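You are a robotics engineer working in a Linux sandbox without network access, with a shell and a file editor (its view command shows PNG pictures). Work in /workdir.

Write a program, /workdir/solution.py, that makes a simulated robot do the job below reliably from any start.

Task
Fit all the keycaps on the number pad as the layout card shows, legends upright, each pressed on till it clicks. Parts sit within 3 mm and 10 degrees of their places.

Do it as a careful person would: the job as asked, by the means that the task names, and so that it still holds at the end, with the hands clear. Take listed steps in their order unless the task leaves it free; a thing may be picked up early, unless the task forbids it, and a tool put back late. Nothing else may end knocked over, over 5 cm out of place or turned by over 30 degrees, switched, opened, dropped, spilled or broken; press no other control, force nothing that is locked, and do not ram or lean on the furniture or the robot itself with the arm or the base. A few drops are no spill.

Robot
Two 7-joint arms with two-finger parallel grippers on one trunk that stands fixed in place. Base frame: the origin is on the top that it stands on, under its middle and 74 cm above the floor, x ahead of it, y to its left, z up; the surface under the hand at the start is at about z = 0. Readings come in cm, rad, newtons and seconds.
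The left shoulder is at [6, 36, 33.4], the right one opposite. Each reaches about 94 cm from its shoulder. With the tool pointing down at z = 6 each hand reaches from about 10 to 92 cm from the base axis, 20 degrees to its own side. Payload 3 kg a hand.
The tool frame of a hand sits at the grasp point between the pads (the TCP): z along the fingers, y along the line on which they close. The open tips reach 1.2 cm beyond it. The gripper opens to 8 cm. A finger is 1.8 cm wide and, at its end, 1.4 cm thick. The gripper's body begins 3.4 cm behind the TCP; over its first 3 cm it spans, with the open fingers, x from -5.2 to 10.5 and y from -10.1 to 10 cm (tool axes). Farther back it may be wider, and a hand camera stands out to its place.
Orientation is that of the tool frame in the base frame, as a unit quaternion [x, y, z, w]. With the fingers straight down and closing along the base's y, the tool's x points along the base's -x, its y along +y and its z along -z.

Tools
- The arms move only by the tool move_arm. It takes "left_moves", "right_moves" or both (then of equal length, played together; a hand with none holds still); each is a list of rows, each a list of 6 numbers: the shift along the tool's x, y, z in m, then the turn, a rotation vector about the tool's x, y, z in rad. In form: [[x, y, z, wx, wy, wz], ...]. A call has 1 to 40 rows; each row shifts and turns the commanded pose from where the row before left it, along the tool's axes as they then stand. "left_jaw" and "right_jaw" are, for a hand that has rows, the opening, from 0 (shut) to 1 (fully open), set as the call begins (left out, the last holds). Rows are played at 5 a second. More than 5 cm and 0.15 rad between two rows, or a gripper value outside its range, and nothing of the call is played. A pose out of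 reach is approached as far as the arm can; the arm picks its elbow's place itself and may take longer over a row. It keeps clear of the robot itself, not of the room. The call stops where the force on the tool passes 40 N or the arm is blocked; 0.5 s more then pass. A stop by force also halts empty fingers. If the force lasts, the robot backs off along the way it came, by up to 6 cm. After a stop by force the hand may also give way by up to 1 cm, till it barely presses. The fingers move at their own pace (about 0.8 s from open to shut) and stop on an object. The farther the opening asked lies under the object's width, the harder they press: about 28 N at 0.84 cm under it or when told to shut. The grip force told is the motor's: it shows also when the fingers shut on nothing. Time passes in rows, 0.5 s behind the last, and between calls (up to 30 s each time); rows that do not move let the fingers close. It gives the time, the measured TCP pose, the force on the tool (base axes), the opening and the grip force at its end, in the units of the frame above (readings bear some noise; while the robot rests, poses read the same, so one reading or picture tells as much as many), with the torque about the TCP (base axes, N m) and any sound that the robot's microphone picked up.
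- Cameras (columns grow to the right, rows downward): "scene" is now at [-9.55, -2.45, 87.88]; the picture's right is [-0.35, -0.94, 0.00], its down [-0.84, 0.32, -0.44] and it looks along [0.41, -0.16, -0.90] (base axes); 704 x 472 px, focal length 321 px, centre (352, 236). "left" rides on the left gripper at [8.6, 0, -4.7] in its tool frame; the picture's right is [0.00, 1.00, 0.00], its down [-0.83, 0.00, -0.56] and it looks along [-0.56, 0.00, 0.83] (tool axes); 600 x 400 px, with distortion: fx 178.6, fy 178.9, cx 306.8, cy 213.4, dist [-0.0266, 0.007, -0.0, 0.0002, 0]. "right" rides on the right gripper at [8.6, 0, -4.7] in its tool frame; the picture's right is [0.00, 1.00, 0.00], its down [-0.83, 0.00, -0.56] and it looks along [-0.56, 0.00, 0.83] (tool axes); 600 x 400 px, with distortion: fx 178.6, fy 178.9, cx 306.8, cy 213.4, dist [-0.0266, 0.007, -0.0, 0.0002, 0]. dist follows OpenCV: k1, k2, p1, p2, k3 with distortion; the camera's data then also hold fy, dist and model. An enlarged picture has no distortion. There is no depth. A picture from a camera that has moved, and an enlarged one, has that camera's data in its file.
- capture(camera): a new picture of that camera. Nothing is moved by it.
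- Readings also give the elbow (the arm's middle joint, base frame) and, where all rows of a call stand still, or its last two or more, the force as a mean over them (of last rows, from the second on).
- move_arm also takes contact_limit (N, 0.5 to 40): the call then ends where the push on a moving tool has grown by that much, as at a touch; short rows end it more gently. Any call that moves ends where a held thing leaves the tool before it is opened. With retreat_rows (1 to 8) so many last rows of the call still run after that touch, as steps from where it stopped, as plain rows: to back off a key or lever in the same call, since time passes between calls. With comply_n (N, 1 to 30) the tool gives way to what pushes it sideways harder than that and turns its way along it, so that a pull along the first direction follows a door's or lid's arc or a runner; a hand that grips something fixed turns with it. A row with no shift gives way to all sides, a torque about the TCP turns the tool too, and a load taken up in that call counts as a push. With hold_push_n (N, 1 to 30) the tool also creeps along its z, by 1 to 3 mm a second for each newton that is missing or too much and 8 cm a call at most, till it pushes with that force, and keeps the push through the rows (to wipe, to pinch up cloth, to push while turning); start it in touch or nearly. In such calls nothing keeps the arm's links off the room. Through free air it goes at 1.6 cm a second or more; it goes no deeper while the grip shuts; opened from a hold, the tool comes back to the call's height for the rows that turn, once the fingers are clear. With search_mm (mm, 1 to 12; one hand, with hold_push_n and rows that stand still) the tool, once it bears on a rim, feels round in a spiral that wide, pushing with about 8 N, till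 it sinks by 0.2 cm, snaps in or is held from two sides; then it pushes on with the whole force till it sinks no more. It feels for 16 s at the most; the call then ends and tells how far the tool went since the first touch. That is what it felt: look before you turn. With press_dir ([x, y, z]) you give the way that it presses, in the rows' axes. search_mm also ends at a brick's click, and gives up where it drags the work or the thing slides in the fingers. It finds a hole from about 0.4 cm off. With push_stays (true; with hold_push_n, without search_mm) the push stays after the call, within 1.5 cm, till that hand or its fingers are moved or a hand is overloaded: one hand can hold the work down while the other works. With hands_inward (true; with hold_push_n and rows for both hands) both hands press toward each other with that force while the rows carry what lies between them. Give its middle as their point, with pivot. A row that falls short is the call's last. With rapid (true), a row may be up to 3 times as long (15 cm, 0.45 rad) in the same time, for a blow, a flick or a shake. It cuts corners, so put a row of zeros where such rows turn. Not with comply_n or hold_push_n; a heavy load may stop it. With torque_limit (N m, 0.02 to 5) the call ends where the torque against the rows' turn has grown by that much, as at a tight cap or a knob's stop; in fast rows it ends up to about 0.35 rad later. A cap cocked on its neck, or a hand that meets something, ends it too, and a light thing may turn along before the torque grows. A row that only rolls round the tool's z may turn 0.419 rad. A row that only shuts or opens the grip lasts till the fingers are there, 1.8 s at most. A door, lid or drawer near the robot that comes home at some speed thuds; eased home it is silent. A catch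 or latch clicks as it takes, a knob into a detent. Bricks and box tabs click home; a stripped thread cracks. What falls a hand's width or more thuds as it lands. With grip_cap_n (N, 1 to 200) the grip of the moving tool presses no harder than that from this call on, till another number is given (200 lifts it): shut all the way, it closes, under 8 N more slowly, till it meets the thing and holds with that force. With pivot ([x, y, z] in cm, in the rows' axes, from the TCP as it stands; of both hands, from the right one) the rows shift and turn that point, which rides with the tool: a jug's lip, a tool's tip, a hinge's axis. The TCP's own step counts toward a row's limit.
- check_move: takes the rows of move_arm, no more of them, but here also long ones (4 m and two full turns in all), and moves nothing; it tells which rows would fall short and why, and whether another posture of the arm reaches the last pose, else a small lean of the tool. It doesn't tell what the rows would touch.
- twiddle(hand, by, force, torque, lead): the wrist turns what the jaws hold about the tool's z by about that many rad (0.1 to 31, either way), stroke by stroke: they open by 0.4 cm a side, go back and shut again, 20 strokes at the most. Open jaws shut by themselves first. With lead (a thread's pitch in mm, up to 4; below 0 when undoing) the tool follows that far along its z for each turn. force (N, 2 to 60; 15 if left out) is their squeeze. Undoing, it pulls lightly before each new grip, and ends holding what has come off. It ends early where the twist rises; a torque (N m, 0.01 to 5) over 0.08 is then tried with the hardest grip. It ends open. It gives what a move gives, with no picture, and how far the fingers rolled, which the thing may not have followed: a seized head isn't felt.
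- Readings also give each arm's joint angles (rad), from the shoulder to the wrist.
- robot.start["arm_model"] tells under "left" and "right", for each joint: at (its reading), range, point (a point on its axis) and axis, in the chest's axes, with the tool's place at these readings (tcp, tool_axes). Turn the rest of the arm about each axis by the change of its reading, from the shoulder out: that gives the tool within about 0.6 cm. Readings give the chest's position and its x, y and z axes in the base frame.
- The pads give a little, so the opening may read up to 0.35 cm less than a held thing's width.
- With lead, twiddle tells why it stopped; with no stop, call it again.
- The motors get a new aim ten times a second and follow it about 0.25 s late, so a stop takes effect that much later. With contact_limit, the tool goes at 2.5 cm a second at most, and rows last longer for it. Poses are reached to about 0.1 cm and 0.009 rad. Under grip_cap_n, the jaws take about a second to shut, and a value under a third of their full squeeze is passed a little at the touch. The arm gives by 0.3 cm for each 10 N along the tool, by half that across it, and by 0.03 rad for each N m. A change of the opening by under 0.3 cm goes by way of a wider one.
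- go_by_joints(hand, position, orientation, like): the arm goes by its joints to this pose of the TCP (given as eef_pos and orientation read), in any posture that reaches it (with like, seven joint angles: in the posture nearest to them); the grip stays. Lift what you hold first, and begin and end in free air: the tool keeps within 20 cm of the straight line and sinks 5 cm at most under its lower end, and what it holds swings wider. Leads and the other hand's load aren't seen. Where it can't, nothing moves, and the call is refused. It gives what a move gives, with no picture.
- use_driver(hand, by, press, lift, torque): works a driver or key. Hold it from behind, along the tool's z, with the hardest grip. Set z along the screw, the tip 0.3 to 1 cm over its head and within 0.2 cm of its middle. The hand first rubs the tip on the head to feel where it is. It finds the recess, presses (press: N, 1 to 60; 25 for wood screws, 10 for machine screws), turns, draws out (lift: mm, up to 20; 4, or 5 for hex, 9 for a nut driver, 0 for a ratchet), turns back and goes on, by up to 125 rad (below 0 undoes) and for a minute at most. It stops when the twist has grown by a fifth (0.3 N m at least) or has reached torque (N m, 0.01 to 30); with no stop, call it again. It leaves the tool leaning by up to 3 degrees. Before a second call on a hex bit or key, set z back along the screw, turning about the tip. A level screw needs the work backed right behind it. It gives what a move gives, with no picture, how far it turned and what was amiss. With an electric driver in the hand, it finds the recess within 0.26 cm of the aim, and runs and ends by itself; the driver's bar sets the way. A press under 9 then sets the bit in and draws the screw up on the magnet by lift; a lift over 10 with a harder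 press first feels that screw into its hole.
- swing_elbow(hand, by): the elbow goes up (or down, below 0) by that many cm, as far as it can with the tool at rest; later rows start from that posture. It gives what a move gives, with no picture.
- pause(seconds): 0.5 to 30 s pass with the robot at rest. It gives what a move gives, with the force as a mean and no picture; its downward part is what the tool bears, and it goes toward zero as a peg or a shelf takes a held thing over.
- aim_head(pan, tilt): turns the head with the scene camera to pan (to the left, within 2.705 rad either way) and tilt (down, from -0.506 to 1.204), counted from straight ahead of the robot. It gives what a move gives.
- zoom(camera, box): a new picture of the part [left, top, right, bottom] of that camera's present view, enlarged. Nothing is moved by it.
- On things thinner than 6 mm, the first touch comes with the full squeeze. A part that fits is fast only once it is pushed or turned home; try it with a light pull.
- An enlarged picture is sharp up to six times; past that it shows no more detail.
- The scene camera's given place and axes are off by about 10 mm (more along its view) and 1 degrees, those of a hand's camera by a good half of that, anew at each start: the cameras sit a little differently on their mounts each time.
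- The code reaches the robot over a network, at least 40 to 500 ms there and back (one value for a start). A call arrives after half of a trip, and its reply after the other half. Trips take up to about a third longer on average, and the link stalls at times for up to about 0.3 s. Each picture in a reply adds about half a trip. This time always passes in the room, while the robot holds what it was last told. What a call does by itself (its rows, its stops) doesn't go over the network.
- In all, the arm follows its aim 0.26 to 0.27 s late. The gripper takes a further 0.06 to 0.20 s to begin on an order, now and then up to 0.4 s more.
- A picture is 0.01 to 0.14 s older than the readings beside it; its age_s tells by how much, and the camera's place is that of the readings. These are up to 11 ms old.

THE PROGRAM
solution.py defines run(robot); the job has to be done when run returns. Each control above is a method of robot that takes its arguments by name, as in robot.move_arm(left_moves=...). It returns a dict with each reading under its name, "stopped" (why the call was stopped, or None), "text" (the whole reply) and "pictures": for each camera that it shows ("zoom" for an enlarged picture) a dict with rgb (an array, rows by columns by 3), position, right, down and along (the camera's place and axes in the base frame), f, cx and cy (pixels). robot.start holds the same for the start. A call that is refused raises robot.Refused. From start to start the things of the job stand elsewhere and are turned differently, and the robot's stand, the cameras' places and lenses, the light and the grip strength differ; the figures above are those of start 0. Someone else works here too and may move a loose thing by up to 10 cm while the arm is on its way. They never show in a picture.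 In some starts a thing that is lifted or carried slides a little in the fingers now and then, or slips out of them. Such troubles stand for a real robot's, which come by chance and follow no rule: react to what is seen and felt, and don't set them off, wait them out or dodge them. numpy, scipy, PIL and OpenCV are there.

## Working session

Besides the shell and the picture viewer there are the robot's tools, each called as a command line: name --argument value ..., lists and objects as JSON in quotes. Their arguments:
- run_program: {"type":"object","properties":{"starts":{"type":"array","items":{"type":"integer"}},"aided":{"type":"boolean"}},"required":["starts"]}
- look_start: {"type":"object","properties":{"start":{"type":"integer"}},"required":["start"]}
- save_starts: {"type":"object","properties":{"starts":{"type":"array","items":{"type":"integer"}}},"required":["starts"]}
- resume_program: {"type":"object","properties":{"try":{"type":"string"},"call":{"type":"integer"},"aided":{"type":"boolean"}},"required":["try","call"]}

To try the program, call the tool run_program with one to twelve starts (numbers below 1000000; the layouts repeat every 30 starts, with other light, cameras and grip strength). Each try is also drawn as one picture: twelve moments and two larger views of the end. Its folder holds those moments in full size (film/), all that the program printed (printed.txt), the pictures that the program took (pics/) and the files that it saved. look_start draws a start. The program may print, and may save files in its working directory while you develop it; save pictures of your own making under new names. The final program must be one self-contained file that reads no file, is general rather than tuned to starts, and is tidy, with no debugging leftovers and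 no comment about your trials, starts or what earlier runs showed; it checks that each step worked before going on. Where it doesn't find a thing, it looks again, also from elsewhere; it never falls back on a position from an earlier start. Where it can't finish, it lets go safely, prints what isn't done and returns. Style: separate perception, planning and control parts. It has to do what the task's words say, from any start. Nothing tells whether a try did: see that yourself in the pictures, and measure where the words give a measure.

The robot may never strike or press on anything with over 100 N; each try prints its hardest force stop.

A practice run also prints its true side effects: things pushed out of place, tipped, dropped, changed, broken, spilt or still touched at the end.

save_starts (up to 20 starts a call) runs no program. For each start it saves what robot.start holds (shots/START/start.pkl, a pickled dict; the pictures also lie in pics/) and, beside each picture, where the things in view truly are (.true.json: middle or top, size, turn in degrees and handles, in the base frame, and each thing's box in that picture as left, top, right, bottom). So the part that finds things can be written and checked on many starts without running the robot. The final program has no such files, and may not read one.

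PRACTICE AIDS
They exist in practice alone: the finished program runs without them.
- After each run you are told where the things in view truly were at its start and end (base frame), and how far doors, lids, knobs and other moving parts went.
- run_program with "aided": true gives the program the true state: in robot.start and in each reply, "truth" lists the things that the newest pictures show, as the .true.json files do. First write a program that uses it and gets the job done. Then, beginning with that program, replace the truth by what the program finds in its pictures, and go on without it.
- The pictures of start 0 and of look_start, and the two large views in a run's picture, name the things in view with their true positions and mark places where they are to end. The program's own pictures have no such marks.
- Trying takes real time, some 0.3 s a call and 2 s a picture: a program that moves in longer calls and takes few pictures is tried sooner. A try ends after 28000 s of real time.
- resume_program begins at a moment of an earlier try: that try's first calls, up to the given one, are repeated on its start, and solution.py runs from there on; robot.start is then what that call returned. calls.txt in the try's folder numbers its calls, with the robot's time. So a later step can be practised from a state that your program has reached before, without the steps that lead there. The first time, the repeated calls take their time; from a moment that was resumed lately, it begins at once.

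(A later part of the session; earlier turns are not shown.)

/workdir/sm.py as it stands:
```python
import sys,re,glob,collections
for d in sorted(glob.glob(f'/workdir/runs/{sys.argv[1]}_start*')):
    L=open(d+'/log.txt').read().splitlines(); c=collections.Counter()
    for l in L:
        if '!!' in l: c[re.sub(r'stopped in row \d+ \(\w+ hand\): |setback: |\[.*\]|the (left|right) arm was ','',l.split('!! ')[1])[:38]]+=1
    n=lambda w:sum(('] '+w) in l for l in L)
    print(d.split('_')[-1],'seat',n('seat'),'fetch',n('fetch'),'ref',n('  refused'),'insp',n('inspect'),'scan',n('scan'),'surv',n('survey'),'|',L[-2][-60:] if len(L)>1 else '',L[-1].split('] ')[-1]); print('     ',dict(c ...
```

run_program --starts '[5010,5018,5021,5022,5023,5024,5025,5026,5027,5028,5030,5036]' --aided true

```text
start 5010: the program ran to its end; ended at 1313 s after 769 calls; force stops 1, the hardest at 40 N; side effects: none; picture: runs/046_start5010/film.png
truly, at the start (base frame, cm): number pad middle [18.2, -5.4, 1.1], turned 97.0 degrees; num lock keycap middle [34.9, -8.4, 0.6], turned 173.0 degrees; slash keycap middle [41.2, -10.5, 0.6], turned 34.0 degrees; star keycap middle [33.6, -38.4, 0.6], turned -164.0 degrees; minus keycap middle [8.9, -18.8, 0.6], turned -54.0 degrees; seven keycap middle [33.7, -27.3, 1.0], turned -173.0 degrees; eight keycap middle [6.2, -6.5, 0.6], turned -139.0 degrees; nine keycap middle [24.9, 5.9, 1.0], turned -77.0 degrees; plus keycap middle [30.0, -17.0, 1.0], turned 32.0 degrees; four keycap middle [42.6, -17.9, 0.6], turned -168.0 degrees; five keycap middle [28.9, -7.1, 0.6], turned -94.0 degrees; six keycap middle [19.4, 3.5, 0.6], turned 23.0 degrees; one keycap middle [7.8, 6.3, 0.6], turned 149.0 degrees; two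 keycap middle [11.6, 5.6, 0.6], turned -12.0 degrees; three keycap middle [36.8, 11.3, 1.0], turned 23.0 degrees; enter keycap middle [50.7, 13.8, 0.6], turned -107.0 degrees
truly, at the end (base frame, cm): number pad middle [18.2, -5.4, 1.1], turned 97.0 degrees; num lock keycap middle [15.2, -8.6, 2.8], turned 97.0 degrees; slash keycap middle [14.9, -6.7, 2.8], turned 98.0 degrees; star keycap middle [14.7, -4.9, 2.8], turned 97.0 degrees; minus keycap middle [14.4, -3.0, 2.8], turned 97.0 degrees; seven keycap middle [17.0, -8.4, 2.8], turned 100.0 degrees; eight keycap middle [16.8, -6.5, 2.8], turned 96.0 degrees; nine keycap middle [16.6, -4.6, 2.8], turned 97.0 degrees; plus keycap middle [17.3, -2.6, 2.8], turned 95.0 degrees; four keycap middle [18.9, -8.2, 2.8], turned 97.0 degrees; five keycap middle [18.7, -6.3, 2.8], turned 98.0 degrees; six keycap middle [18.4, -4.4, 2.8], turned 97.0 degrees; one keycap middle [20.8, -7.9, 2.8], turned 98.0 degrees; two keycap middle [20.6, -6.0, 2.8], turned 98.0 degrees; three keycap middle [20.3, -4.1, 2.8], turned 97.0 degrees; enter keycap middle [21.0, -2.1, 2.8], turned 97.0 degrees
3 events; [769 p102 1313s] All the caps are fitted.
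[769 p102 1313s] real 1425

start 5018: the program ran to its end; ended at 910 s after 612 calls; force stops 0; side effects: none; picture: runs/046_start5018/film.png
truly, at the start (base frame, cm): number pad middle [27.8, -1.5, 1.1], turned -90.0 degrees; num lock keycap middle [40.9, 2.0, 0.6], turned -27.0 degrees; slash keycap middle [12.6, -4.6, 0.6], turned -62.0 degrees; star keycap middle [17.6, -6.4, 0.6], turned -60.0 degrees; minus keycap middle [15.5, -13.6, 1.0], turned 10.0 degrees; seven keycap middle [25.2, -25.1, 1.0], turned -166.0 degrees; eight keycap middle [16.2, 13.8, 0.6], turned -143.0 degrees; nine keycap middle [13.7, 0.9, 0.6], turned -34.0 degrees; plus keycap middle [23.7, -17.6, 1.0], turned -45.0 degrees; four keycap middle [19.5, -21.3, 1.0], turned -109.0 degrees; five keycap middle [27.8, 17.0, 1.0], turned 170.0 degrees; six keycap middle [29.5, 27.9, 0.6], turned -142.0 degrees; one keycap middle [31.1, 12.2, 1.0], turned 125.0 degrees; two keycap middle [35.9, -10.1, 0.6], turned 172.0 degrees; three keycap middle [34.2, 16.5, 1.0], turned 177.0 degrees; enter keycap middle [52.4, 19.0, 0.6], turned 145.0 degrees
truly, at the end (base frame, cm): number pad middle [27.8, -1.5, 1.1], turned -90.0 degrees; num lock keycap middle [31.2, 1.4, 2.8], turned -90.0 degrees; slash keycap middle [31.2, -0.5, 2.8], turned -90.0 degrees; star keycap middle [31.2, -2.4, 2.8], turned -90.0 degrees; minus keycap middle [31.2, -4.3, 2.8], turned -89.0 degrees; seven keycap middle [29.3, 1.4, 2.8], turned -89.0 degrees; eight keycap middle [29.3, -0.5, 2.8], turned -91.0 degrees; nine keycap middle [29.3, -2.4, 2.8], turned -90.0 degrees; plus keycap middle [28.3, -4.3, 2.8], turned -92.0 degrees; four keycap middle [27.3, 1.4, 2.8], turned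 -90.0 degrees; five keycap middle [27.4, -0.5, 2.8], turned -90.0 degrees; six keycap middle [27.4, -2.4, 2.8], turned -90.0 degrees; one keycap middle [25.4, 1.4, 2.8], turned -90.0 degrees; two keycap middle [25.5, -0.5, 2.8], turned -90.0 degrees; three keycap middle [25.5, -2.4, 2.8], turned -90.0 degrees; enter keycap middle [24.5, -4.4, 2.8], turned -91.0 degrees
3 events; [612 p100 910s] All the caps are fitted.
[612 p100 910s] real 1147

start 5021: the program ran to its end; ended at 1334 s after 720 calls; force stops 0; side effects: none; picture: runs/046_start5021/film.png
truly, at the start (base frame, cm): number pad middle [27.8, 8.5, 1.1], turned -90.0 degrees; num lock keycap middle [40.6, 31.2, 0.6], turned -3.0 degrees; slash keycap middle [14.2, 14.2, 0.6], turned 76.0 degrees; star keycap middle [42.3, -4.3, 0.6], turned -6.0 degrees; minus keycap middle [26.5, -24.3, 0.6], turned 106.0 degrees; seven keycap middle [34.6, -13.4, 1.0], turned -173.0 degrees; eight keycap middle [12.4, 7.1, 0.6], turned -39.0 degrees; nine keycap middle [47.2, 31.1, 0.6], turned 14.0 degrees; plus keycap middle [41.3, 3.8, 0.6], turned -58.0 degrees; four keycap middle [30.1, -14.1, 1.0], turned 20.0 degrees; five keycap middle [32.1, 19.8, 1.0], turned 24.0 degrees; six keycap middle [21.1, 35.6, 0.6], turned 12.0 degrees; one keycap middle [16.8, 7.2, 0.6], turned -19.0 degrees; two keycap middle [36.4, 11.7, 0.6], turned 68.0 degrees; three keycap middle [21.5, 41.2, 0.6], turned 155.0 degrees; enter keycap middle [26.7, 31.7, 1.0], turned -48.0 degrees
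truly, at the end (base frame, cm): number pad middle [27.8, 8.5, 1.1], turned -90.0 degrees; num lock keycap middle [31.2, 11.3, 2.8], turned -90.0 degrees; slash keycap middle [31.2, 9.4, 2.8], turned -90.0 degrees; star keycap middle [31.2, 7.5, 2.8], turned -90.0 degrees; minus keycap middle [31.2, 5.6, 2.8], turned -90.0 degrees; seven keycap middle [29.3, 11.3, 2.8], turned -90.0 degrees; eight keycap middle [29.3, 9.4, 2.8], turned -90.0 degrees; nine keycap middle [29.3, 7.5, 2.8], turned -90.0 degrees; plus keycap middle [28.3, 5.6, 2.8], turned -91.0 degrees; four keycap middle [27.4, 11.3, 2.8], turned -90.0 degrees; five keycap middle [27.4, 9.4, 2.8], turned -90.0 degrees; six keycap middle [27.4, 7.5, 2.8], turned -90.0 degrees; one keycap middle [25.5, 11.4, 2.8], turned -89.0 degrees; two keycap middle [25.5, 9.4, 2.8], turned -90.0 degrees; three keycap middle [25.5, 7.5, 2.8], turned -92.0 degrees; enter keycap middle [24.5, 5.6, 2.8], turned -91.0 degrees
3 events; [720 p112 1334s] All the caps are fitted.
[720 p112 1334s] real 1408

start 5022: the program ran to its end; ended at 1109 s after 663 calls; force stops 0; side effects: none; picture: runs/046_start5022/film.png
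truly, at the start (base frame, cm): number pad middle [27.8, -6.5, 1.1], turned -90.0 degrees; num lock keycap middle [36.8, -9.7, 0.6], turned -60.0 degrees; slash keycap middle [42.3, 15.2, 0.6], turned -7.0 degrees; star keycap middle [35.7, -36.7, 0.6], turned 76.0 degrees; minus keycap middle [16.8, -0.6, 0.6], turned 95.0 degrees; seven keycap middle [34.6, -28.4, 1.0], turned -173.0 degrees; eight keycap middle [30.1, -23.8, 1.0], turned 93.0 degrees; nine keycap middle [44.7, -1.8, 0.6], turned 83.0 degrees; plus keycap middle [42.1, -10.4, 0.6], turned 169.0 degrees; four keycap middle [25.1, -38.5, 0.6], turned -121.0 degrees; five keycap middle [9.7, 11.9, 0.6], turned 102.0 degrees; one keycap middle [43.1, 7.7, 0.6], turned -104.0 degrees; two keycap middle [40.0, -3.7, 0.6], turned -33.0 degrees; three keycap middle [29.7, 15.8, 1.0], turned 122.0 degrees; enter keycap middle [13.6, 22.4, 0.6], turned -94.0 degrees; zero keycap middle [24.5, -23.4, 1.0], turned -87.0 degrees
truly, at the end (base frame, cm): number pad middle [27.9, -6.4, 1.1], turned -90.0 degrees; num lock keycap middle [31.3, -3.5, 2.8], turned -90.0 degrees; slash keycap middle [31.3, -5.4, 2.8], turned -90.0 degrees; star keycap middle [31.3, -7.3, 2.8], turned -90.0 degrees; minus keycap middle [31.3, -9.2, 2.8], turned -91.0 degrees; seven keycap middle [29.4, -3.5, 2.8], turned -90.0 degrees; eight keycap middle [29.4, -5.4, 2.8], turned -91.0 degrees; nine keycap middle [29.4, -7.3, 2.8], turned -91.0 degrees; plus keycap middle [28.4, -9.2, 2.8], turned -90.0 degrees; four keycap middle [27.5, -3.5, 2.8], turned -90.0 degrees; five keycap middle [27.5, -5.4, 2.8], turned -89.0 degrees; six keycap middle [27.5, -7.3, 2.8], turned -90.0 degrees; one keycap middle [25.6, -3.5, 2.8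], turned -88.0 degrees; two keycap middle [25.6, -5.4, 2.8], turned -90.0 degrees; three keycap middle [25.6, -7.3, 2.8], turned -92.0 degrees; enter keycap middle [24.6, -9.2, 2.8], turned -88.0 degrees
0 events; [663 p93 1109s] Not done: the caps in row 5, column 3
[663 p93 1109s] real 1269

start 5023: the program ran to its end; ended at 1039 s after 692 calls; force stops 0; side effects: none; picture: runs/046_start5023/film.png
truly, at the start (base frame, cm): number pad middle [27.8, 13.5, 1.1], turned -90.0 degrees; num lock keycap middle [11.4, 24.4, 0.6], turned 36.0 degrees; slash keycap middle [17.8, 12.5, 0.6], turned 39.0 degrees; star keycap middle [14.9, 18.6, 0.6], turned -13.0 degrees; minus keycap middle [14.9, 2.7, 0.6], turned 178.0 degrees; seven keycap middle [35.5, -10.9, 1.0], turned -161.0 degrees; eight keycap middle [43.8, 9.8, 0.6], turned -112.0 degrees; nine keycap middle [32.4, 42.7, 0.6], turned 83.0 degrees; plus keycap middle [38.5, 18.1, 0.6], turned -90.0 degrees; four keycap middle [39.6, 11.7, 0.6], turned -168.0 degrees; five keycap middle [29.6, 29.2, 1.0], turned -123.0 degrees; six keycap middle [43.9, 36.4, 0.6], turned 101.0 degrees; one keycap middle [48.4, 40.4, 0.6], turned -169.0 degrees; two keycap middle [14.0, -12.4, 0.6], turned -7.0 degrees; three keycap middle [34.0, 35.4, 1.0], turned -143.0 degrees; enter keycap middle [43.0, 18.2, 0.6], turned 2.0 degrees
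truly, at the end (base frame, cm): number pad middle [27.7, 13.6, 1.1], turned -90.0 degrees; num lock keycap middle [31.2, 16.5, 2.8], turned -91.0 degrees; slash keycap middle [31.2, 14.6, 2.8], turned -90.0 degrees; star keycap middle [31.1, 12.7, 2.8], turned -90.0 degrees; minus keycap middle [31.1, 10.8, 2.8], turned -90.0 degrees; seven keycap middle [29.3, 16.5, 2.8], turned -90.0 degrees; eight keycap middle [29.2, 14.6, 2.8], turned -91.0 degrees; nine keycap middle [29.2, 12.7, 2.8], turned -91.0 degrees; plus keycap middle [28.3, 10.8, 2.8], turned -94.0 degrees; four keycap middle [27.4, 16.5, 2.8], turned -91.0 degrees; five keycap middle [27.3, 14.6, 2.8], turned -91.0 degrees; six keycap middle [27.3, 12.7, 2.8], turned -91.0 degrees; one keycap middle [25.5, 16.5, 2.8], turned -91.0 degrees; two keycap middle [25.4, 14.6, 2.8], turned -90.0 degrees; three keycap middle [25.4, 12.7, 2.8], turned -90.0 degrees; enter keycap middle [24.5, 10.8, 2.8], turned -90.0 degrees
0 events; [692 p96 1039s] All the caps are fitted.
[692 p96 1039s] real 1228

start 5024: the program ran to its end; ended at 1287 s after 721 calls; force stops 0; side effects: none; picture: runs/046_start5024/film.png
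truly, at the start (base frame, cm): number pad middle [27.8, 8.5, 1.1], turned -90.0 degrees; num lock keycap middle [18.2, 7.9, 0.6], turned 147.0 degrees; slash keycap middle [17.3, 33.9, 0.6], turned -18.0 degrees; star keycap middle [16.7, -10.6, 0.6], turned -21.0 degrees; minus keycap middle [12.5, 2.3, 0.6], turned -154.0 degrees; seven keycap middle [34.6, -13.4, 1.0], turned -173.0 degrees; eight keycap middle [4.2, 22.0, 0.6], turned 78.0 degrees; nine keycap middle [45.6, 34.1, 0.6], turned 55.0 degrees; plus keycap middle [13.9, -2.5, 0.6], turned 30.0 degrees; four keycap middle [30.2, -23.0, 0.6], turned -57.0 degrees; five keycap middle [30.8, 18.0, 1.0], turned -161.0 degrees; six keycap middle [40.3, 7.6, 0.6], turned 28.0 degrees; one keycap middle [28.1, 21.7, 1.0], turned 64.0 degrees; two keycap middle [38.0, 12.9, 0.6], turned -27.0 degrees; three keycap middle [28.2, 37.3, 0.6], turned 57.0 degrees; enter keycap middle [34.6, 30.2, 1.0], turned -172.0 degrees
truly, at the end (base frame, cm): number pad middle [27.7, 8.6, 1.1], turned -90.0 degrees; num lock keycap middle [31.2, 11.5, 2.8], turned -92.0 degrees; slash keycap middle [31.2, 9.6, 2.8], turned -90.0 degrees; star keycap middle [31.2, 7.7, 2.8], turned -88.0 degrees; minus keycap middle [31.2, 5.8, 2.8], turned -92.0 degrees; seven keycap middle [29.3, 11.5, 2.8], turned -87.0 degrees; eight keycap middle [29.3, 9.6, 2.8], turned -90.0 degrees; nine keycap middle [29.2, 7.7, 2.8], turned -89.0 degrees; plus keycap middle [28.3, 5.8, 2.8], turned -91.0 degrees; four keycap middle [27.3, 11.5, 2.8], turned -91.0 degrees; five keycap middle [27.3, 9.6, 2.8], turned -89.0 degrees; six keycap middle [27.3, 7.7, 2.8], turned -90.0 degrees; one keycap middle [25.4, 11.5, 2.8], turned -92.0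 degrees; two keycap middle [25.4, 9.6, 2.8], turned -91.0 degrees; three keycap middle [25.4, 7.7, 2.8], turned -90.0 degrees; enter keycap middle [24.5, 5.8, 2.8], turned -91.0 degrees
3 events; [721 p107 1287s] All the caps are fitted.
[721 p107 1287s] real 1482

start 5025: the program ran to its end; ended at 1835 s after 1198 calls; force stops 0; side effects: none; picture: runs/046_start5025/film.png
truly, at the start (base frame, cm): number pad middle [27.8, 3.5, 1.1], turned -90.0 degrees; num lock keycap middle [41.6, 16.7, 0.6], turned 143.0 degrees; slash keycap middle [41.7, 8.0, 0.6], turned 117.0 degrees; star keycap middle [18.9, -1.2, 0.6], turned 50.0 degrees; minus keycap middle [18.5, -5.3, 0.6], turned 87.0 degrees; eight keycap middle [42.1, -29.7, 0.6], turned -170.0 degrees; nine keycap middle [24.3, 13.6, 1.0], turned -135.0 degrees; plus keycap middle [14.9, -19.7, 0.6], turned -18.0 degrees; five keycap middle [14.3, -3.2, 0.6], turned -43.0 degrees; six keycap middle [38.5, 3.8, 0.6], turned 76.0 degrees; one keycap middle [32.2, 20.7, 1.0], turned 74.0 degrees; two keycap middle [16.9, 8.7, 0.6], turned -55.0 degrees; three keycap middle [19.1, 21.9, 0.6], turned 45.0 degrees; enter keycap middle [11.8, 2.9, 0.6], turned -16.0 degrees; zero keycap middle [25.5, -13.9, 1.0], turned -87.0 degrees; dot keycap middle [24.1, 24.0, 1.0], turned -117.0 degrees
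truly, at the end (base frame, cm): number pad middle [27.8, 3.5, 1.1], turned -89.0 degrees; num lock keycap middle [31.2, 6.4, 2.8], turned -89.0 degrees; slash keycap middle [31.2, 4.5, 2.8], turned -89.0 degrees; star keycap middle [31.2, 2.6, 2.8], turned -89.0 degrees; minus keycap middle [31.3, 0.7, 2.8], turned -91.0 degrees; seven keycap middle [29.3, 6.4, 2.8], turned -90.0 degrees; eight keycap middle [29.3, 4.5, 2.8], turned -89.0 degrees; nine keycap middle [29.3, 2.6, 2.8], turned -90.0 degrees; plus keycap middle [28.4, 0.7, 2.8], turned -89.0 degrees; four keycap middle [27.4, 6.4, 2.8], turned -89.0 degrees; five keycap middle [27.4, 4.5, 2.8], turned -89.0 degrees; six keycap middle [27.4, 2.6, 2.8], turned -87.0 degrees; one keycap middle [25.5, 6.3, 2.8], turned -89.0 degrees; two keycap middle [25.5, 4.4, 2.8], turned -86.0 degrees; three keycap middle [25.5, 2.5, 2.8], turned -90.0 degrees; enter keycap middle [24.6, 0.6, 2.8], turned -90.0 degrees
truly, parts that move: stem slides from 0 (shut) to 4 (open) mm: -0 at the start, -0 to 1.2 on the way, -0 at the end
17 events; [1198 p206 1835s] All the caps are fitted.
[1198 p206 1835s] real 1981

start 5026: the program ran to its end; ended at 1092 s after 685 calls; force stops 0; side effects: none; picture: runs/046_start5026/film.png
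truly, at the start (base frame, cm): number pad middle [30.9, 4.9, 1.1], turned -91.0 degrees; num lock keycap middle [16.1, -10.1, 0.6], turned -124.0 degrees; slash keycap middle [41.6, -0.9, 0.6], turned -82.0 degrees; star keycap middle [17.2, 13.7, 0.6], turned 37.0 degrees; minus keycap middle [26.4, -27.8, 0.6], turned -37.0 degrees; seven keycap middle [34.6, -18.4, 1.0], turned -173.0 degrees; eight keycap middle [45.7, -22.5, 0.6], turned -111.0 degrees; plus keycap middle [8.3, -15.9, 0.6], turned 86.0 degrees; four keycap middle [41.1, 4.8, 0.6], turned -178.0 degrees; five keycap middle [7.1, 20.4, 0.6], turned 3.0 degrees; six keycap middle [16.7, 7.6, 0.6], turned 131.0 degrees; one keycap middle [21.3, 1.0, 0.6], turned -179.0 degrees; two keycap middle [42.5, -29.0, 0.6], turned 67.0 degrees; enter keycap middle [8.9, 6.3, 0.6], turned -48.0 degrees; zero keycap middle [24.5, -13.4, 1.0], turned -87.0 degrees; dot keycap middle [14.1, 2.8, 0.6], turned 44.0 degrees
truly, at the end (base frame, cm): number pad middle [30.9, 4.9, 1.1], turned -91.0 degrees; num lock keycap middle [34.4, 7.7, 2.8], turned -90.0 degrees; slash keycap middle [34.3, 5.8, 2.8], turned -94.0 degrees; star keycap middle [34.3, 3.9, 2.8], turned -90.0 degrees; minus keycap middle [34.3, 2.0, 2.8], turned -91.0 degrees; seven keycap middle [32.5, 7.7, 2.8], turned -94.0 degrees; eight keycap middle [32.4, 5.8, 2.8], turned -91.0 degrees; nine keycap middle [32.4, 3.9, 2.8], turned -92.0 degrees; plus keycap middle [31.4, 2.0, 2.8], turned -91.0 degrees; four keycap middle [30.6, 7.8, 2.8], turned -93.0 degrees; five keycap middle [30.5, 5.9, 2.8], turned -91.0 degrees; six keycap middle [30.5, 4.0, 2.8], turned -90.0 degrees; one keycap middle [28.7, 7.8, 2.8], turned -91.0 degrees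; two keycap middle [28.6, 5.9, 2.8], turned -90.0 degrees; three keycap middle [28.6, 4.0, 2.8], turned -91.0 degrees; enter keycap middle [27.6, 2.1, 2.8], turned -90.0 degrees
1 events; [685 p100 1091s] All the caps are fitted.
[685 p100 1091s] real 1319

start 5027: the program ran to its end; ended at 1167 s after 701 calls; force stops 1, the hardest at 40 N; side effects: none; picture: runs/046_start5027/film.png
truly, at the start (base frame, cm): number pad middle [27.8, 3.5, 1.1], turned -90.0 degrees; slash keycap middle [45.0, 30.2, 0.6], turned -85.0 degrees; star keycap middle [18.9, -24.5, 0.6], turned 11.0 degrees; minus keycap middle [38.2, 3.9, 0.6], turned -136.0 degrees; seven keycap middle [33.4, -17.5, 1.0], turned -173.0 degrees; eight keycap middle [34.4, -30.0, 0.6], turned -150.0 degrees; nine keycap middle [42.9, 19.1, 0.6], turned 159.0 degrees; plus keycap middle [15.4, -3.4, 0.6], turned 14.0 degrees; four keycap middle [31.8, -25.0, 0.6], turned 43.0 degrees; five keycap middle [22.9, 13.1, 1.0], turned -114.0 degrees; six keycap middle [13.3, 7.1, 0.6], turned 58.0 degrees; one keycap middle [40.0, 13.0, 0.6], turned -169.0 degrees; two keycap middle [42.3, 2.7, 0.6], turned -13.0 degrees; three keycap middle [36.5, 24.7, 1.0], turned 77.0 degrees; enter keycap middle [26.3, 18.9, 1.0], turned -96.0 degrees; zero keycap middle [23.3, -12.6, 1.0], turned -86.0 degrees
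truly, at the end (base frame, cm): number pad middle [27.8, 3.5, 1.1], turned -90.0 degrees; num lock keycap middle [31.2, 6.4, 2.8], turned -89.0 degrees; slash keycap middle [31.2, 4.5, 2.8], turned -90.0 degrees; star keycap middle [31.2, 2.5, 2.8], turned -88.0 degrees; minus keycap middle [31.2, 0.6, 2.8], turned -90.0 degrees; seven keycap middle [29.3, 6.3, 2.8], turned -89.0 degrees; eight keycap middle [29.3, 4.4, 2.8], turned -91.0 degrees; nine keycap middle [29.3, 2.5, 2.8], turned -90.0 degrees; plus keycap middle [28.4, 0.6, 2.8], turned -90.0 degrees; four keycap middle [27.4, 6.3, 2.8], turned -90.0 degrees; five keycap middle [27.4, 4.4, 2.8], turned -91.0 degrees; six keycap middle [27.4, 2.5, 2.8], turned -88.0 degrees; one keycap middle [25.5, 6.3, 2.8], turned -90.0 degrees; two keycap middle [25.5, 4.4, 2.8], turned -90.0 degrees; three keycap middle [25.5, 2.5, 2.8], turned -92.0 degrees; enter keycap middle [24.6, 0.6, 2.8], turned -90.0 degrees
1 events; [701 p101 1166s] All the caps are fitted.
[701 p101 1166s] real 1374

start 5028: the program ran to its end; ended at 1061 s after 643 calls; force stops 0; side effects: none; picture: runs/046_start5028/film.png
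truly, at the start (base frame, cm): number pad middle [21.1, 3.3, 1.1], turned -5.0 degrees; num lock keycap middle [12.6, 11.9, 0.6], turned 120.0 degrees; slash keycap middle [44.4, -8.2, 0.6], turned 82.0 degrees; star keycap middle [29.1, -20.9, 1.0], turned -129.0 degrees; minus keycap middle [37.8, -26.8, 0.6], turned 173.0 degrees; seven keycap middle [34.6, -18.4, 1.0], turned -173.0 degrees; eight keycap middle [37.5, 1.7, 0.6], turned -105.0 degrees; plus keycap middle [15.1, -13.7, 0.6], turned -48.0 degrees; four keycap middle [43.6, -19.1, 0.6], turned -106.0 degrees; five keycap middle [40.9, 12.5, 0.6], turned 48.0 degrees; six keycap middle [30.3, 31.2, 0.6], turned 73.0 degrees; one keycap middle [16.4, 21.7, 0.6], turned -152.0 degrees; two keycap middle [19.8, -25.9, 0.6], turned 86.0 degrees; three keycap middle [33.2, 5.3, 0.6], turned 55.0 degrees; enter keycap middle [23.8, 21.7, 1.0], turned 94.0 degrees; zero keycap middle [24.5, -13.4, 1.0], turned -87.0 degrees
truly, at the end (base frame, cm): number pad middle [21.1, 3.3, 1.1], turned -5.0 degrees; num lock keycap middle [18.5, 7.0, 2.8], turned -5.0 degrees; slash keycap middle [20.4, 6.8, 2.8], turned -8.0 degrees; star keycap middle [22.3, 6.6, 2.8], turned -6.0 degrees; minus keycap middle [24.2, 6.5, 2.8], turned -4.0 degrees; seven keycap middle [18.4, 5.1, 2.8], turned -4.0 degrees; eight keycap middle [20.3, 4.9, 2.8], turned -9.0 degrees; nine keycap middle [22.2, 4.7, 2.8], turned -7.0 degrees; plus keycap middle [24.0, 3.6, 2.8], turned -3.0 degrees; four keycap middle [18.2, 3.2, 2.8], turned -5.0 degrees; five keycap middle [20.1, 3.0, 2.8], turned -6.0 degrees; six keycap middle [22.0, 2.9, 2.8], turned -5.0 degrees; one keycap middle [18.0, 1.3, 2.8], turned -5.0 degrees; two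 keycap middle [19.9, 1.1, 2.8], turned -4.0 degrees; three keycap middle [21.8, 1.0, 2.8], turned -5.0 degrees; enter keycap middle [23.7, -0.2, 2.8], turned -5.0 degrees
truly, parts that move: stem slides from 0 (shut) to 4 (open) mm: -0 at the start, -0 to 1.3 on the way, -0 at the end
0 events; [643 p94 1061s] All the caps are fitted.
[643 p94 1061s] real 1211

start 5030: the program ran to its end; ended at 1795 s after 1185 calls; force stops 0; side effects: none; picture: runs/046_start5030/film.png
truly, at the start (base frame, cm): number pad middle [27.8, 3.5, 1.1], turned -90.0 degrees; star keycap middle [17.2, -14.8, 0.6], turned 169.0 degrees; seven keycap middle [37.5, -19.8, 1.0], turned -169.0 degrees; eight keycap middle [23.2, -32.0, 0.6], turned 95.0 degrees; plus keycap middle [22.1, -21.8, 0.6], turned 173.0 degrees; one keycap middle [13.9, 10.5, 0.6], turned -19.0 degrees; two keycap middle [11.7, 4.0, 0.6], turned -98.0 degrees; three keycap middle [41.0, 5.5, 0.6], turned -98.0 degrees; enter keycap middle [42.0, -0.2, 0.6], turned 11.0 degrees; zero keycap middle [27.1, -15.6, 1.0], turned -82.0 degrees; dot keycap middle [42.2, 9.9, 0.6], turned 84.0 degrees; layout card middle [55.1, 5.3, 13.3], turned -92.0 degrees; cap tray middle [32.4, -15.3, 0.5], turned -86.0 degrees
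truly, at the end (base frame, cm): number pad middle [27.8, 3.5, 1.1], turned -90.0 degrees; num lock keycap middle [31.2, 6.4, 2.8], turned -89.0 degrees; slash keycap middle [31.2, 4.5, 2.8], turned -90.0 degrees; star keycap middle [31.2, 2.6, 2.8], turned -90.0 degrees; minus keycap middle [31.2, 0.7, 2.8], turned -90.0 degrees; seven keycap middle [29.3, 6.4, 2.8], turned -91.0 degrees; eight keycap middle [29.3, 4.5, 2.8], turned -90.0 degrees; nine keycap middle [29.3, 2.6, 2.8], turned -88.0 degrees; plus keycap middle [28.3, 0.7, 2.8], turned -90.0 degrees; four keycap middle [27.4, 6.4, 2.8], turned -87.0 degrees; five keycap middle [27.4, 4.5, 2.8], turned -89.0 degrees; six keycap middle [27.4, 2.6, 2.8], turned -88.0 degrees; one keycap middle [25.5, 6.4, 2.8], turned -90.0 degrees; two keycap middle [25.5, 4.5, 2.8], turned -88.0 degrees; three keycap middle [25.5, 2.6, 2.8], turned -90.0 degrees; enter keycap middle [24.5, 0.7, 2.8], turned -91.0 degrees
truly, parts that move: stem slides from 0 (shut) to 4 (open) mm: -0 at the start, -0 to 1.3 on the way, -0 at the end
14 events; [1185 p212 1794s] All the caps are fitted.
[1185 p212 1794s] real 1968

start 5036: the program ran to its end; ended at 1162 s after 747 calls; force stops 0; side effects: none; picture: runs/046_start5036/film.png
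truly, at the start (base frame, cm): number pad middle [17.1, 4.5, 1.1], turned 77.0 degrees; num lock keycap middle [39.8, 0.4, 0.6], turned 77.0 degrees; slash keycap middle [29.3, 18.8, 1.0], turned -119.0 degrees; star keycap middle [33.4, -12.1, 1.0], turned -113.0 degrees; minus keycap middle [26.1, -28.9, 0.6], turned -92.0 degrees; seven keycap middle [34.1, -19.0, 1.0], turned -173.0 degrees; eight keycap middle [28.2, -1.8, 0.6], turned -157.0 degrees; nine keycap middle [31.1, 8.4, 0.6], turned 35.0 degrees; plus keycap middle [8.5, -7.0, 0.6], turned -78.0 degrees; four keycap middle [32.9, 4.5, 0.6], turned 3.0 degrees; five keycap middle [17.5, 25.6, 0.6], turned 94.0 degrees; six keycap middle [20.7, 37.9, 0.6], turned 148.0 degrees; one keycap middle [25.8, 24.3, 1.0], turned 155.0 degrees; two keycap middle [44.5, 0.7, 0.6], turned -101.0 degrees; three keycap middle [42.4, 5.5, 0.6], turned -23.0 degrees; enter keycap middle [52.1, 26.6, 0.6], turned -169.0 degrees
truly, at the end (base frame, cm): number pad middle [17.1, 4.5, 1.1], turned 77.0 degrees; num lock keycap middle [13.1, 2.5, 2.8], turned 74.0 degrees; slash keycap middle [13.6, 4.3, 2.8], turned 77.0 degrees; star keycap middle [14.0, 6.2, 2.8], turned 76.0 degrees; minus keycap middle [14.4, 8.0, 2.8], turned 79.0 degrees; seven keycap middle [15.0, 2.0, 2.8], turned 77.0 degrees; eight keycap middle [15.4, 3.9, 2.8], turned 75.0 degrees; nine keycap middle [15.8, 5.7, 2.8], turned 77.0 degrees; plus keycap middle [17.2, 7.4, 2.8], turned 77.0 degrees; four keycap middle [16.8, 1.6, 2.8], turned 77.0 degrees; five keycap middle [17.3, 3.5, 2.8], turned 77.0 degrees; six keycap middle [17.7, 5.3, 2.8], turned 76.0 degrees; one keycap middle [18.7, 1.2, 2.8], turned 77.0 degrees; two keycap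 middle [19.1, 3.0, 2.8], turned 77.0 degrees; three keycap middle [19.6, 4.9, 2.8], turned 76.0 degrees; enter keycap middle [20.9, 6.5, 2.8], turned 76.0 degrees
3 events; [747 p109 1162s] All the caps are fitted.
[747 p109 1162s] real 1351
```

```bash
cd /workdir; ls; ls runs | tail -15; python3 sm.py 046 | head -150
```

```text
__pycache__
an1.py
an2.py
build.sh
cal.pkl
dat.py
dev.py
geo1.py
geo2.py
guardD.npy
hl.sh
lay.py
lib0.py
lib1.py
mont.py
ob.pkl
old
pics
pl.py
plot.py
pv.py
rf.py
rp.py
runs
sh.sh
shots
sight.pkl
sm.py
solution.py
src
start0
v1.py
v10.py
v11.py
v12.py
v13.py
v14.py
v15.py
v16.py
v17.py
v18.py
v19.py
v2.py
v20.py
v21.py
v22.py
v23.py
v24.py
v25.py
v26.py
v27.py
v28.py
v29.py
v3.py
v30.py
v31.py
v32.py
v33.py
v34.py
v35.py
v36.py
v37.py
v38.py
v39.py
v4.py
v40.py
v41.py
v42.py
v43.py
v44.py
v45.py
v46.py
v47.py
v48.py
v49.py
v5.py
v50.py
v51.py
v6.py
v7.py
v8.py
v9.py
x1.npy
045_start4063
045_start4075
045_start4076
046_start5010
046_start5018
046_start5021
046_start5022
046_start5023
046_start5024
046_start5025
046_start5026
046_start5027
046_start5028
046_start5030
046_start5036
start5010 seat 19 fetch 7 ref 1 insp 15 scan 1 surv 1 | [769 p102 1313s] All the caps are fitted. real 1425
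      {'STOP the force on the tool passed its ': 1, 'the cap is not where it was seen': 1, 'low swing ': 1}
start5018 seat 18 fetch 3 ref 0 insp 8 scan 2 surv 1 | [612 p100 910s] All the caps are fitted. real 1147
      {'the cap is not where it was seen': 1, 'STOP the held thing left the tool; the': 1, 'the held thing left the tool; the comm': 1}
start5021 seat 20 fetch 6 ref 2 insp 14 scan 2 surv 1 | [720 p112 1334s] All the caps are fitted. real 1408
      {'the cap is not where it was seen': 1, 'STOP the held thing left the tool; the': 1, 'the hand was stopped at fine work': 1}
start5022 seat 17 fetch 4 ref 0 insp 8 scan 1 surv 1 | [663 p93 1109s] Not done: the caps in row 5, column 3 real 1269
      {}
start5023 seat 17 fetch 5 ref 0 insp 10 scan 0 surv 1 | [692 p96 1039s] All the caps are fitted. real 1228
      {}
start5024 seat 17 fetch 24 ref 13 insp 15 scan 0 surv 1 | [721 p107 1287s] All the caps are fitted. real 1482
      {'a finger met something': 3}
start5025 seat 24 fetch 16 ref 1 insp 32 scan 3 surv 2 | [1198 p206 1835s] All the caps are fitted. real 1981
      {'the cap does not lie right on its stem': 8, 'STOP the held thing left the tool; the': 2, 'the held thing left the tool; the comm': 2, 'the cap has been moved': 1, 'the cap is not where it was seen': 1, 'a finger met something': 2, 'there is no room for the fingers': 1}
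start5026 seat 18 fetch 4 ref 0 insp 10 scan 1 surv 1 | [685 p100 1091s] All the caps are fitted. real 1319
      {'the fingers did not close on the cap a': 1}
start5027 seat 17 fetch 7 ref 0 insp 13 scan 0 surv 1 | [701 p101 1166s] All the caps are fitted. real 1374
      {'STOP the force on the tool passed its ': 1}
start5028 seat 17 fetch 4 ref 0 insp 9 scan 1 surv 1 | [643 p94 1061s] All the caps are fitted. real 1211
      {}
start5030 seat 21 fetch 14 ref 0 insp 31 scan 3 surv 2 | [1185 p212 1794s] All the caps are fitted. real 1968
      {'the cap does not lie right on its stem': 6, 'STOP the held thing left the tool; the': 4, 'the held thing left the tool; the comm': 4}
start5036 seat 19 fetch 9 ref 3 insp 15 scan 2 surv 1 | [747 p109 1162s] All the caps are fitted. real 1351
      {'the cap is not where it was seen': 1, 'STOP the held thing left the tool; the': 1, 'the held thing left the tool; the comm': 1}
```

```bash
cd /workdir; wc -l src/*.py; cat build.sh; cat src/devtail.py
```

```text
    80 src/devtail.py
    36 src/p0.py
   343 src/p1.py
   195 src/p1b.py
   122 src/p1c.py
   501 src/p2.py
   746 src/p3.py
    34 src/x1.py
    20 src/x2.py
    29 src/x3.py
    56 src/x4.py
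    10 src/x5.py
    23 src/x6.py
    22 src/x7.py
    21 src/x8.py
    14 src/x9.py
  2252 total
cd /workdir; cat src/p0.py src/p1.py src/p1b.py src/p1c.py src/p2.py src/p3.py > solution.py
[ "$1" = dev ] && cat src/devtail.py >> solution.py
python3 -m py_compile solution.py && wc -l solution.py

# ---- development harness
import time as _time, pickle as _pickle, traceback as _tb, builtins as _b
NAMES=['num lock','slash','star','seven','eight','nine','four','five','six','one','two','three','minus','plus','enter','zero','dot']
_LOG=open('log.txt','w'); _TR={}; _ST={'n':0,'t':0,'pic':0,'chk':0}; _EV=[]
np.set_printoptions(legacy='1.25'); _T0=_time.time()
def print(*a): _b.print(f"[{_ST['n']} p{_ST['pic']} {_ST['t']:.0f}s]",*a,file=_LOG,flush=True)
def _ev(s): _EV.append(s); print('!!',s)
class _Proxy:
    def __init__(s,r): s._r=r; s.start=r.start; s.Refused=r.Refused; s._f=open('replies.txt','w')
    def __getattr__(s,n):
        def f(**k):
            if _time.time()-_T0>2400: raise TimeoutError('dev time cap')
            if n=='go_by_joints' and _ST.get('L',{}).get(k['hand']+'_eef_pos',[0,0,40])[2]<25: _ev('low swing '+str(_ST['L'][k['hand']+'_eef_pos']))
            try: L=getattr(s._r,n)(**k)
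            except s._r.Refused as e: _ev(f'REFUSED {n} {str(e)[:150]}'); raise
            _ST['n']+=1; _ST['t']=L.get('t',_ST['t']); _ST['L']=L if 'left_eef_pos' in L else _ST.get('L',{})
            for t in L.get('truth',[]) if L.get('pictures') else []: _TR[t['name']]=t
            for p in L.get('pictures',{}).values():
                _ST['pic']+=1; q=dict(p); q['rgb']=cv2.imencode('.png',p['rgb'])[1]; q['n']=_ST['n']; q['truth']=L.get('truth')
                _pickle.dump(q,open(f"v{_ST['pic']:03d}.pkl",'wb'))
            s._f.write(f"--- {_ST['n']} {n} {({a:(b if 'moves' not in a else len(b)) for a,b in k.items()})}\n{L['text'][:900]}\n"); s._f.flush()
            if L.get('stopped') and 'as was asked' not in L['stopped']: _ev('STOP '+L['stopped'][:90])
            if 'heard' in L['text'] and 'snap' not in L['text']: _ev('HEARD '+str([l for l in L['text'].splitlines() if 'heard' in l]))
            return L
        return f
def _truth(k): return _TR.get(NAMES[k]+' keycap')
def _wrap(owner,name,after=None,before=None):
    o=getattr(owner,name) if owner else globals()[name]
    def f(*a,**k):
        if before: before(*a)
        r=o(*a,**k)
        if after: after(r,*a)
        return r
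    f.__name__=name
    if owner: setattr(owner,name,f)
    else: globals()[name]=f
def _r(x,n=2): return np.round(np.asarray(x,float),n).tolist()
def _err(c):
    t=_truth(c.key); return t and ('err',_r(c.middle-t['centre']),round(wrap(c.yaw-t['yaw']),1),'tilt',t.get('tilt'))
def _tilt(c): return round(np.degrees(np.arccos(np.clip(c.turn.apply([0,0,1])[2],-1,1))))
def _sb(s,m): Exception.__init__(s,m); _ev('setback: '+m[:100])
Setback.__init__=_sb
for _n in('seat','fetch','finish'):
    _wrap(Job,_n,lambda r,*a:r or print('  refused'),lambda j,arm,c,g,_n=_n:print(_n,arm.side,NAMES[c.key],_r(c.middle,1),round(c.yaw),'tilt',_tilt(c),(g.twist,g.pitch,round(g.width,2),round(g.level,2),_r(g.part[:2]),g.slant,'push'*int(g.pushes)) if isinstance(g,Grip) else _r(g)))
_wrap(Job,'sight',lambda c,*a:print('  sight',_r(c.position),round(c.yaw,1),_err(c)))
_wrap(Job,'pick',lambda r,j,arm,*a:print('  held',_r(arm.held.position),'opening',arm.opening))
_wrap(Job,'release',None,lambda j,arm:print('  release',_r(arm.cap.position),'tilt',_tilt(arm.cap),'off',_r(arm.cap.position-j.pad.cap(arm.held.key).position),'opening',arm.opening))
_wrap(Job,'scan',lambda r,j,k,p:print('  spots',_r([s[1] for s in j.spots],1)),lambda j,k,p:print('scan',_r(p,1),[NAMES[k] for k in j.missing]))
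_wrap(Job,'inspect',lambda r,j,p:print('  still missing',[NAMES[k] for k in j.missing]),lambda j,p:print('inspect',_r(p,1),[NAMES[k] for k in j.missing]))
_wrap(Job,'survey',lambda r,j,p:print('survey',r,len(j.glimpsed),'trays',len(j.trays),'boards',len(j.boards),'tents',_r(j.tents,1),'areas',_r([a[1] for a in j.areas],1)))
_wrap(Job,'look_over_pad',lambda r,j,a:print('  pad',j.pad,len(r)))
_wrap(Job,'enter',None,lambda j,a:print('  enter',a.side))
_wrap(None,'calibrate',lambda r,s,p:print('calibrated',len(s),_r(r[0],3),round(r[2],4),r[1]))
_wrap(None,'track_pad',lambda r,v,p,*a:print('  track',r[0] and _r([r[0].x-p.x,r[0].y-p.y,r[0].yaw-p.yaw]),len(r[1])))
def _shown(r,v,c,l):
    s,p=read_legend(v,c,l[c.key],margin=12); print('  shows',r,round(s,2),_r(p-c.position),_err(c))
_wrap(None,'shows_cap',_shown)
def _low(r,arm,by,force,*a): print('    lower',force,r,'pinch',_r(arm.at(PRESS)[2]),'F',_ST['L'].get(arm.side+'_wrist_force'),'click' if 'snap' in _ST['L']['text'] else '')
_wrap(Arm,'lower',_low)
def _stray(r,views,key,colour,places,free):
    c,m=r; print('  stray',NAMES[key],len(views),len(places),round(m,3),c and (_r(c.middle),'tilt',_tilt(c),_err(c)))
_wrap(None,'find_stray',_stray)
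def _dump(j,views,point,reach):
    _pickle.dump(dict(pic=_ST['pic'],n=len(views),point=point,reach=reach,err=[np.r_[a.camera_error] for a in j.arms if not a.parked][0],missing=j.missing,seated=j.seated,pad=(j.pad.x,j.pad.y,j.pad.yaw),trays=[(t.x,t.y,t.yaw) for t in j.trays],caps={k:(c.position,c.turn.as_quat()) for k,c in j.bench.caps.items()},truth=dict(_TR)),open(f"rec{_ST['pic']:03d}.pkl",'wb'))
_wrap(Job,'recognise',None,_dump)
_wrap(Job,'read_card',lambda r,j:_pickle.dump([(l.colour,l.pattern) for l in j.legends],open('legends.pkl','wb')))
def _guard(name):
    o=getattr(Job,name)
    def f(*a):
        try: return o(*a)
        except (ValueError,cv2.error): _ev('EXC '+name); print(_tb.format_exc()); raise
    setattr(Job,name,f)
for _n in('step','survey','calibrate','let_go','take_stock','read_card'): _guard(_n)
_run=run
def run(robot):
    t0=_time.time()
    try: _run(_Proxy(robot))
    except Exception: print(_tb.format_exc()); _b.print(_tb.format_exc()[-600:])
    print('real',round(_time.time()-t0)); _b.print(len(_EV),'events;',''.join(open('log.txt').readlines()[-2:])[-300:])
```

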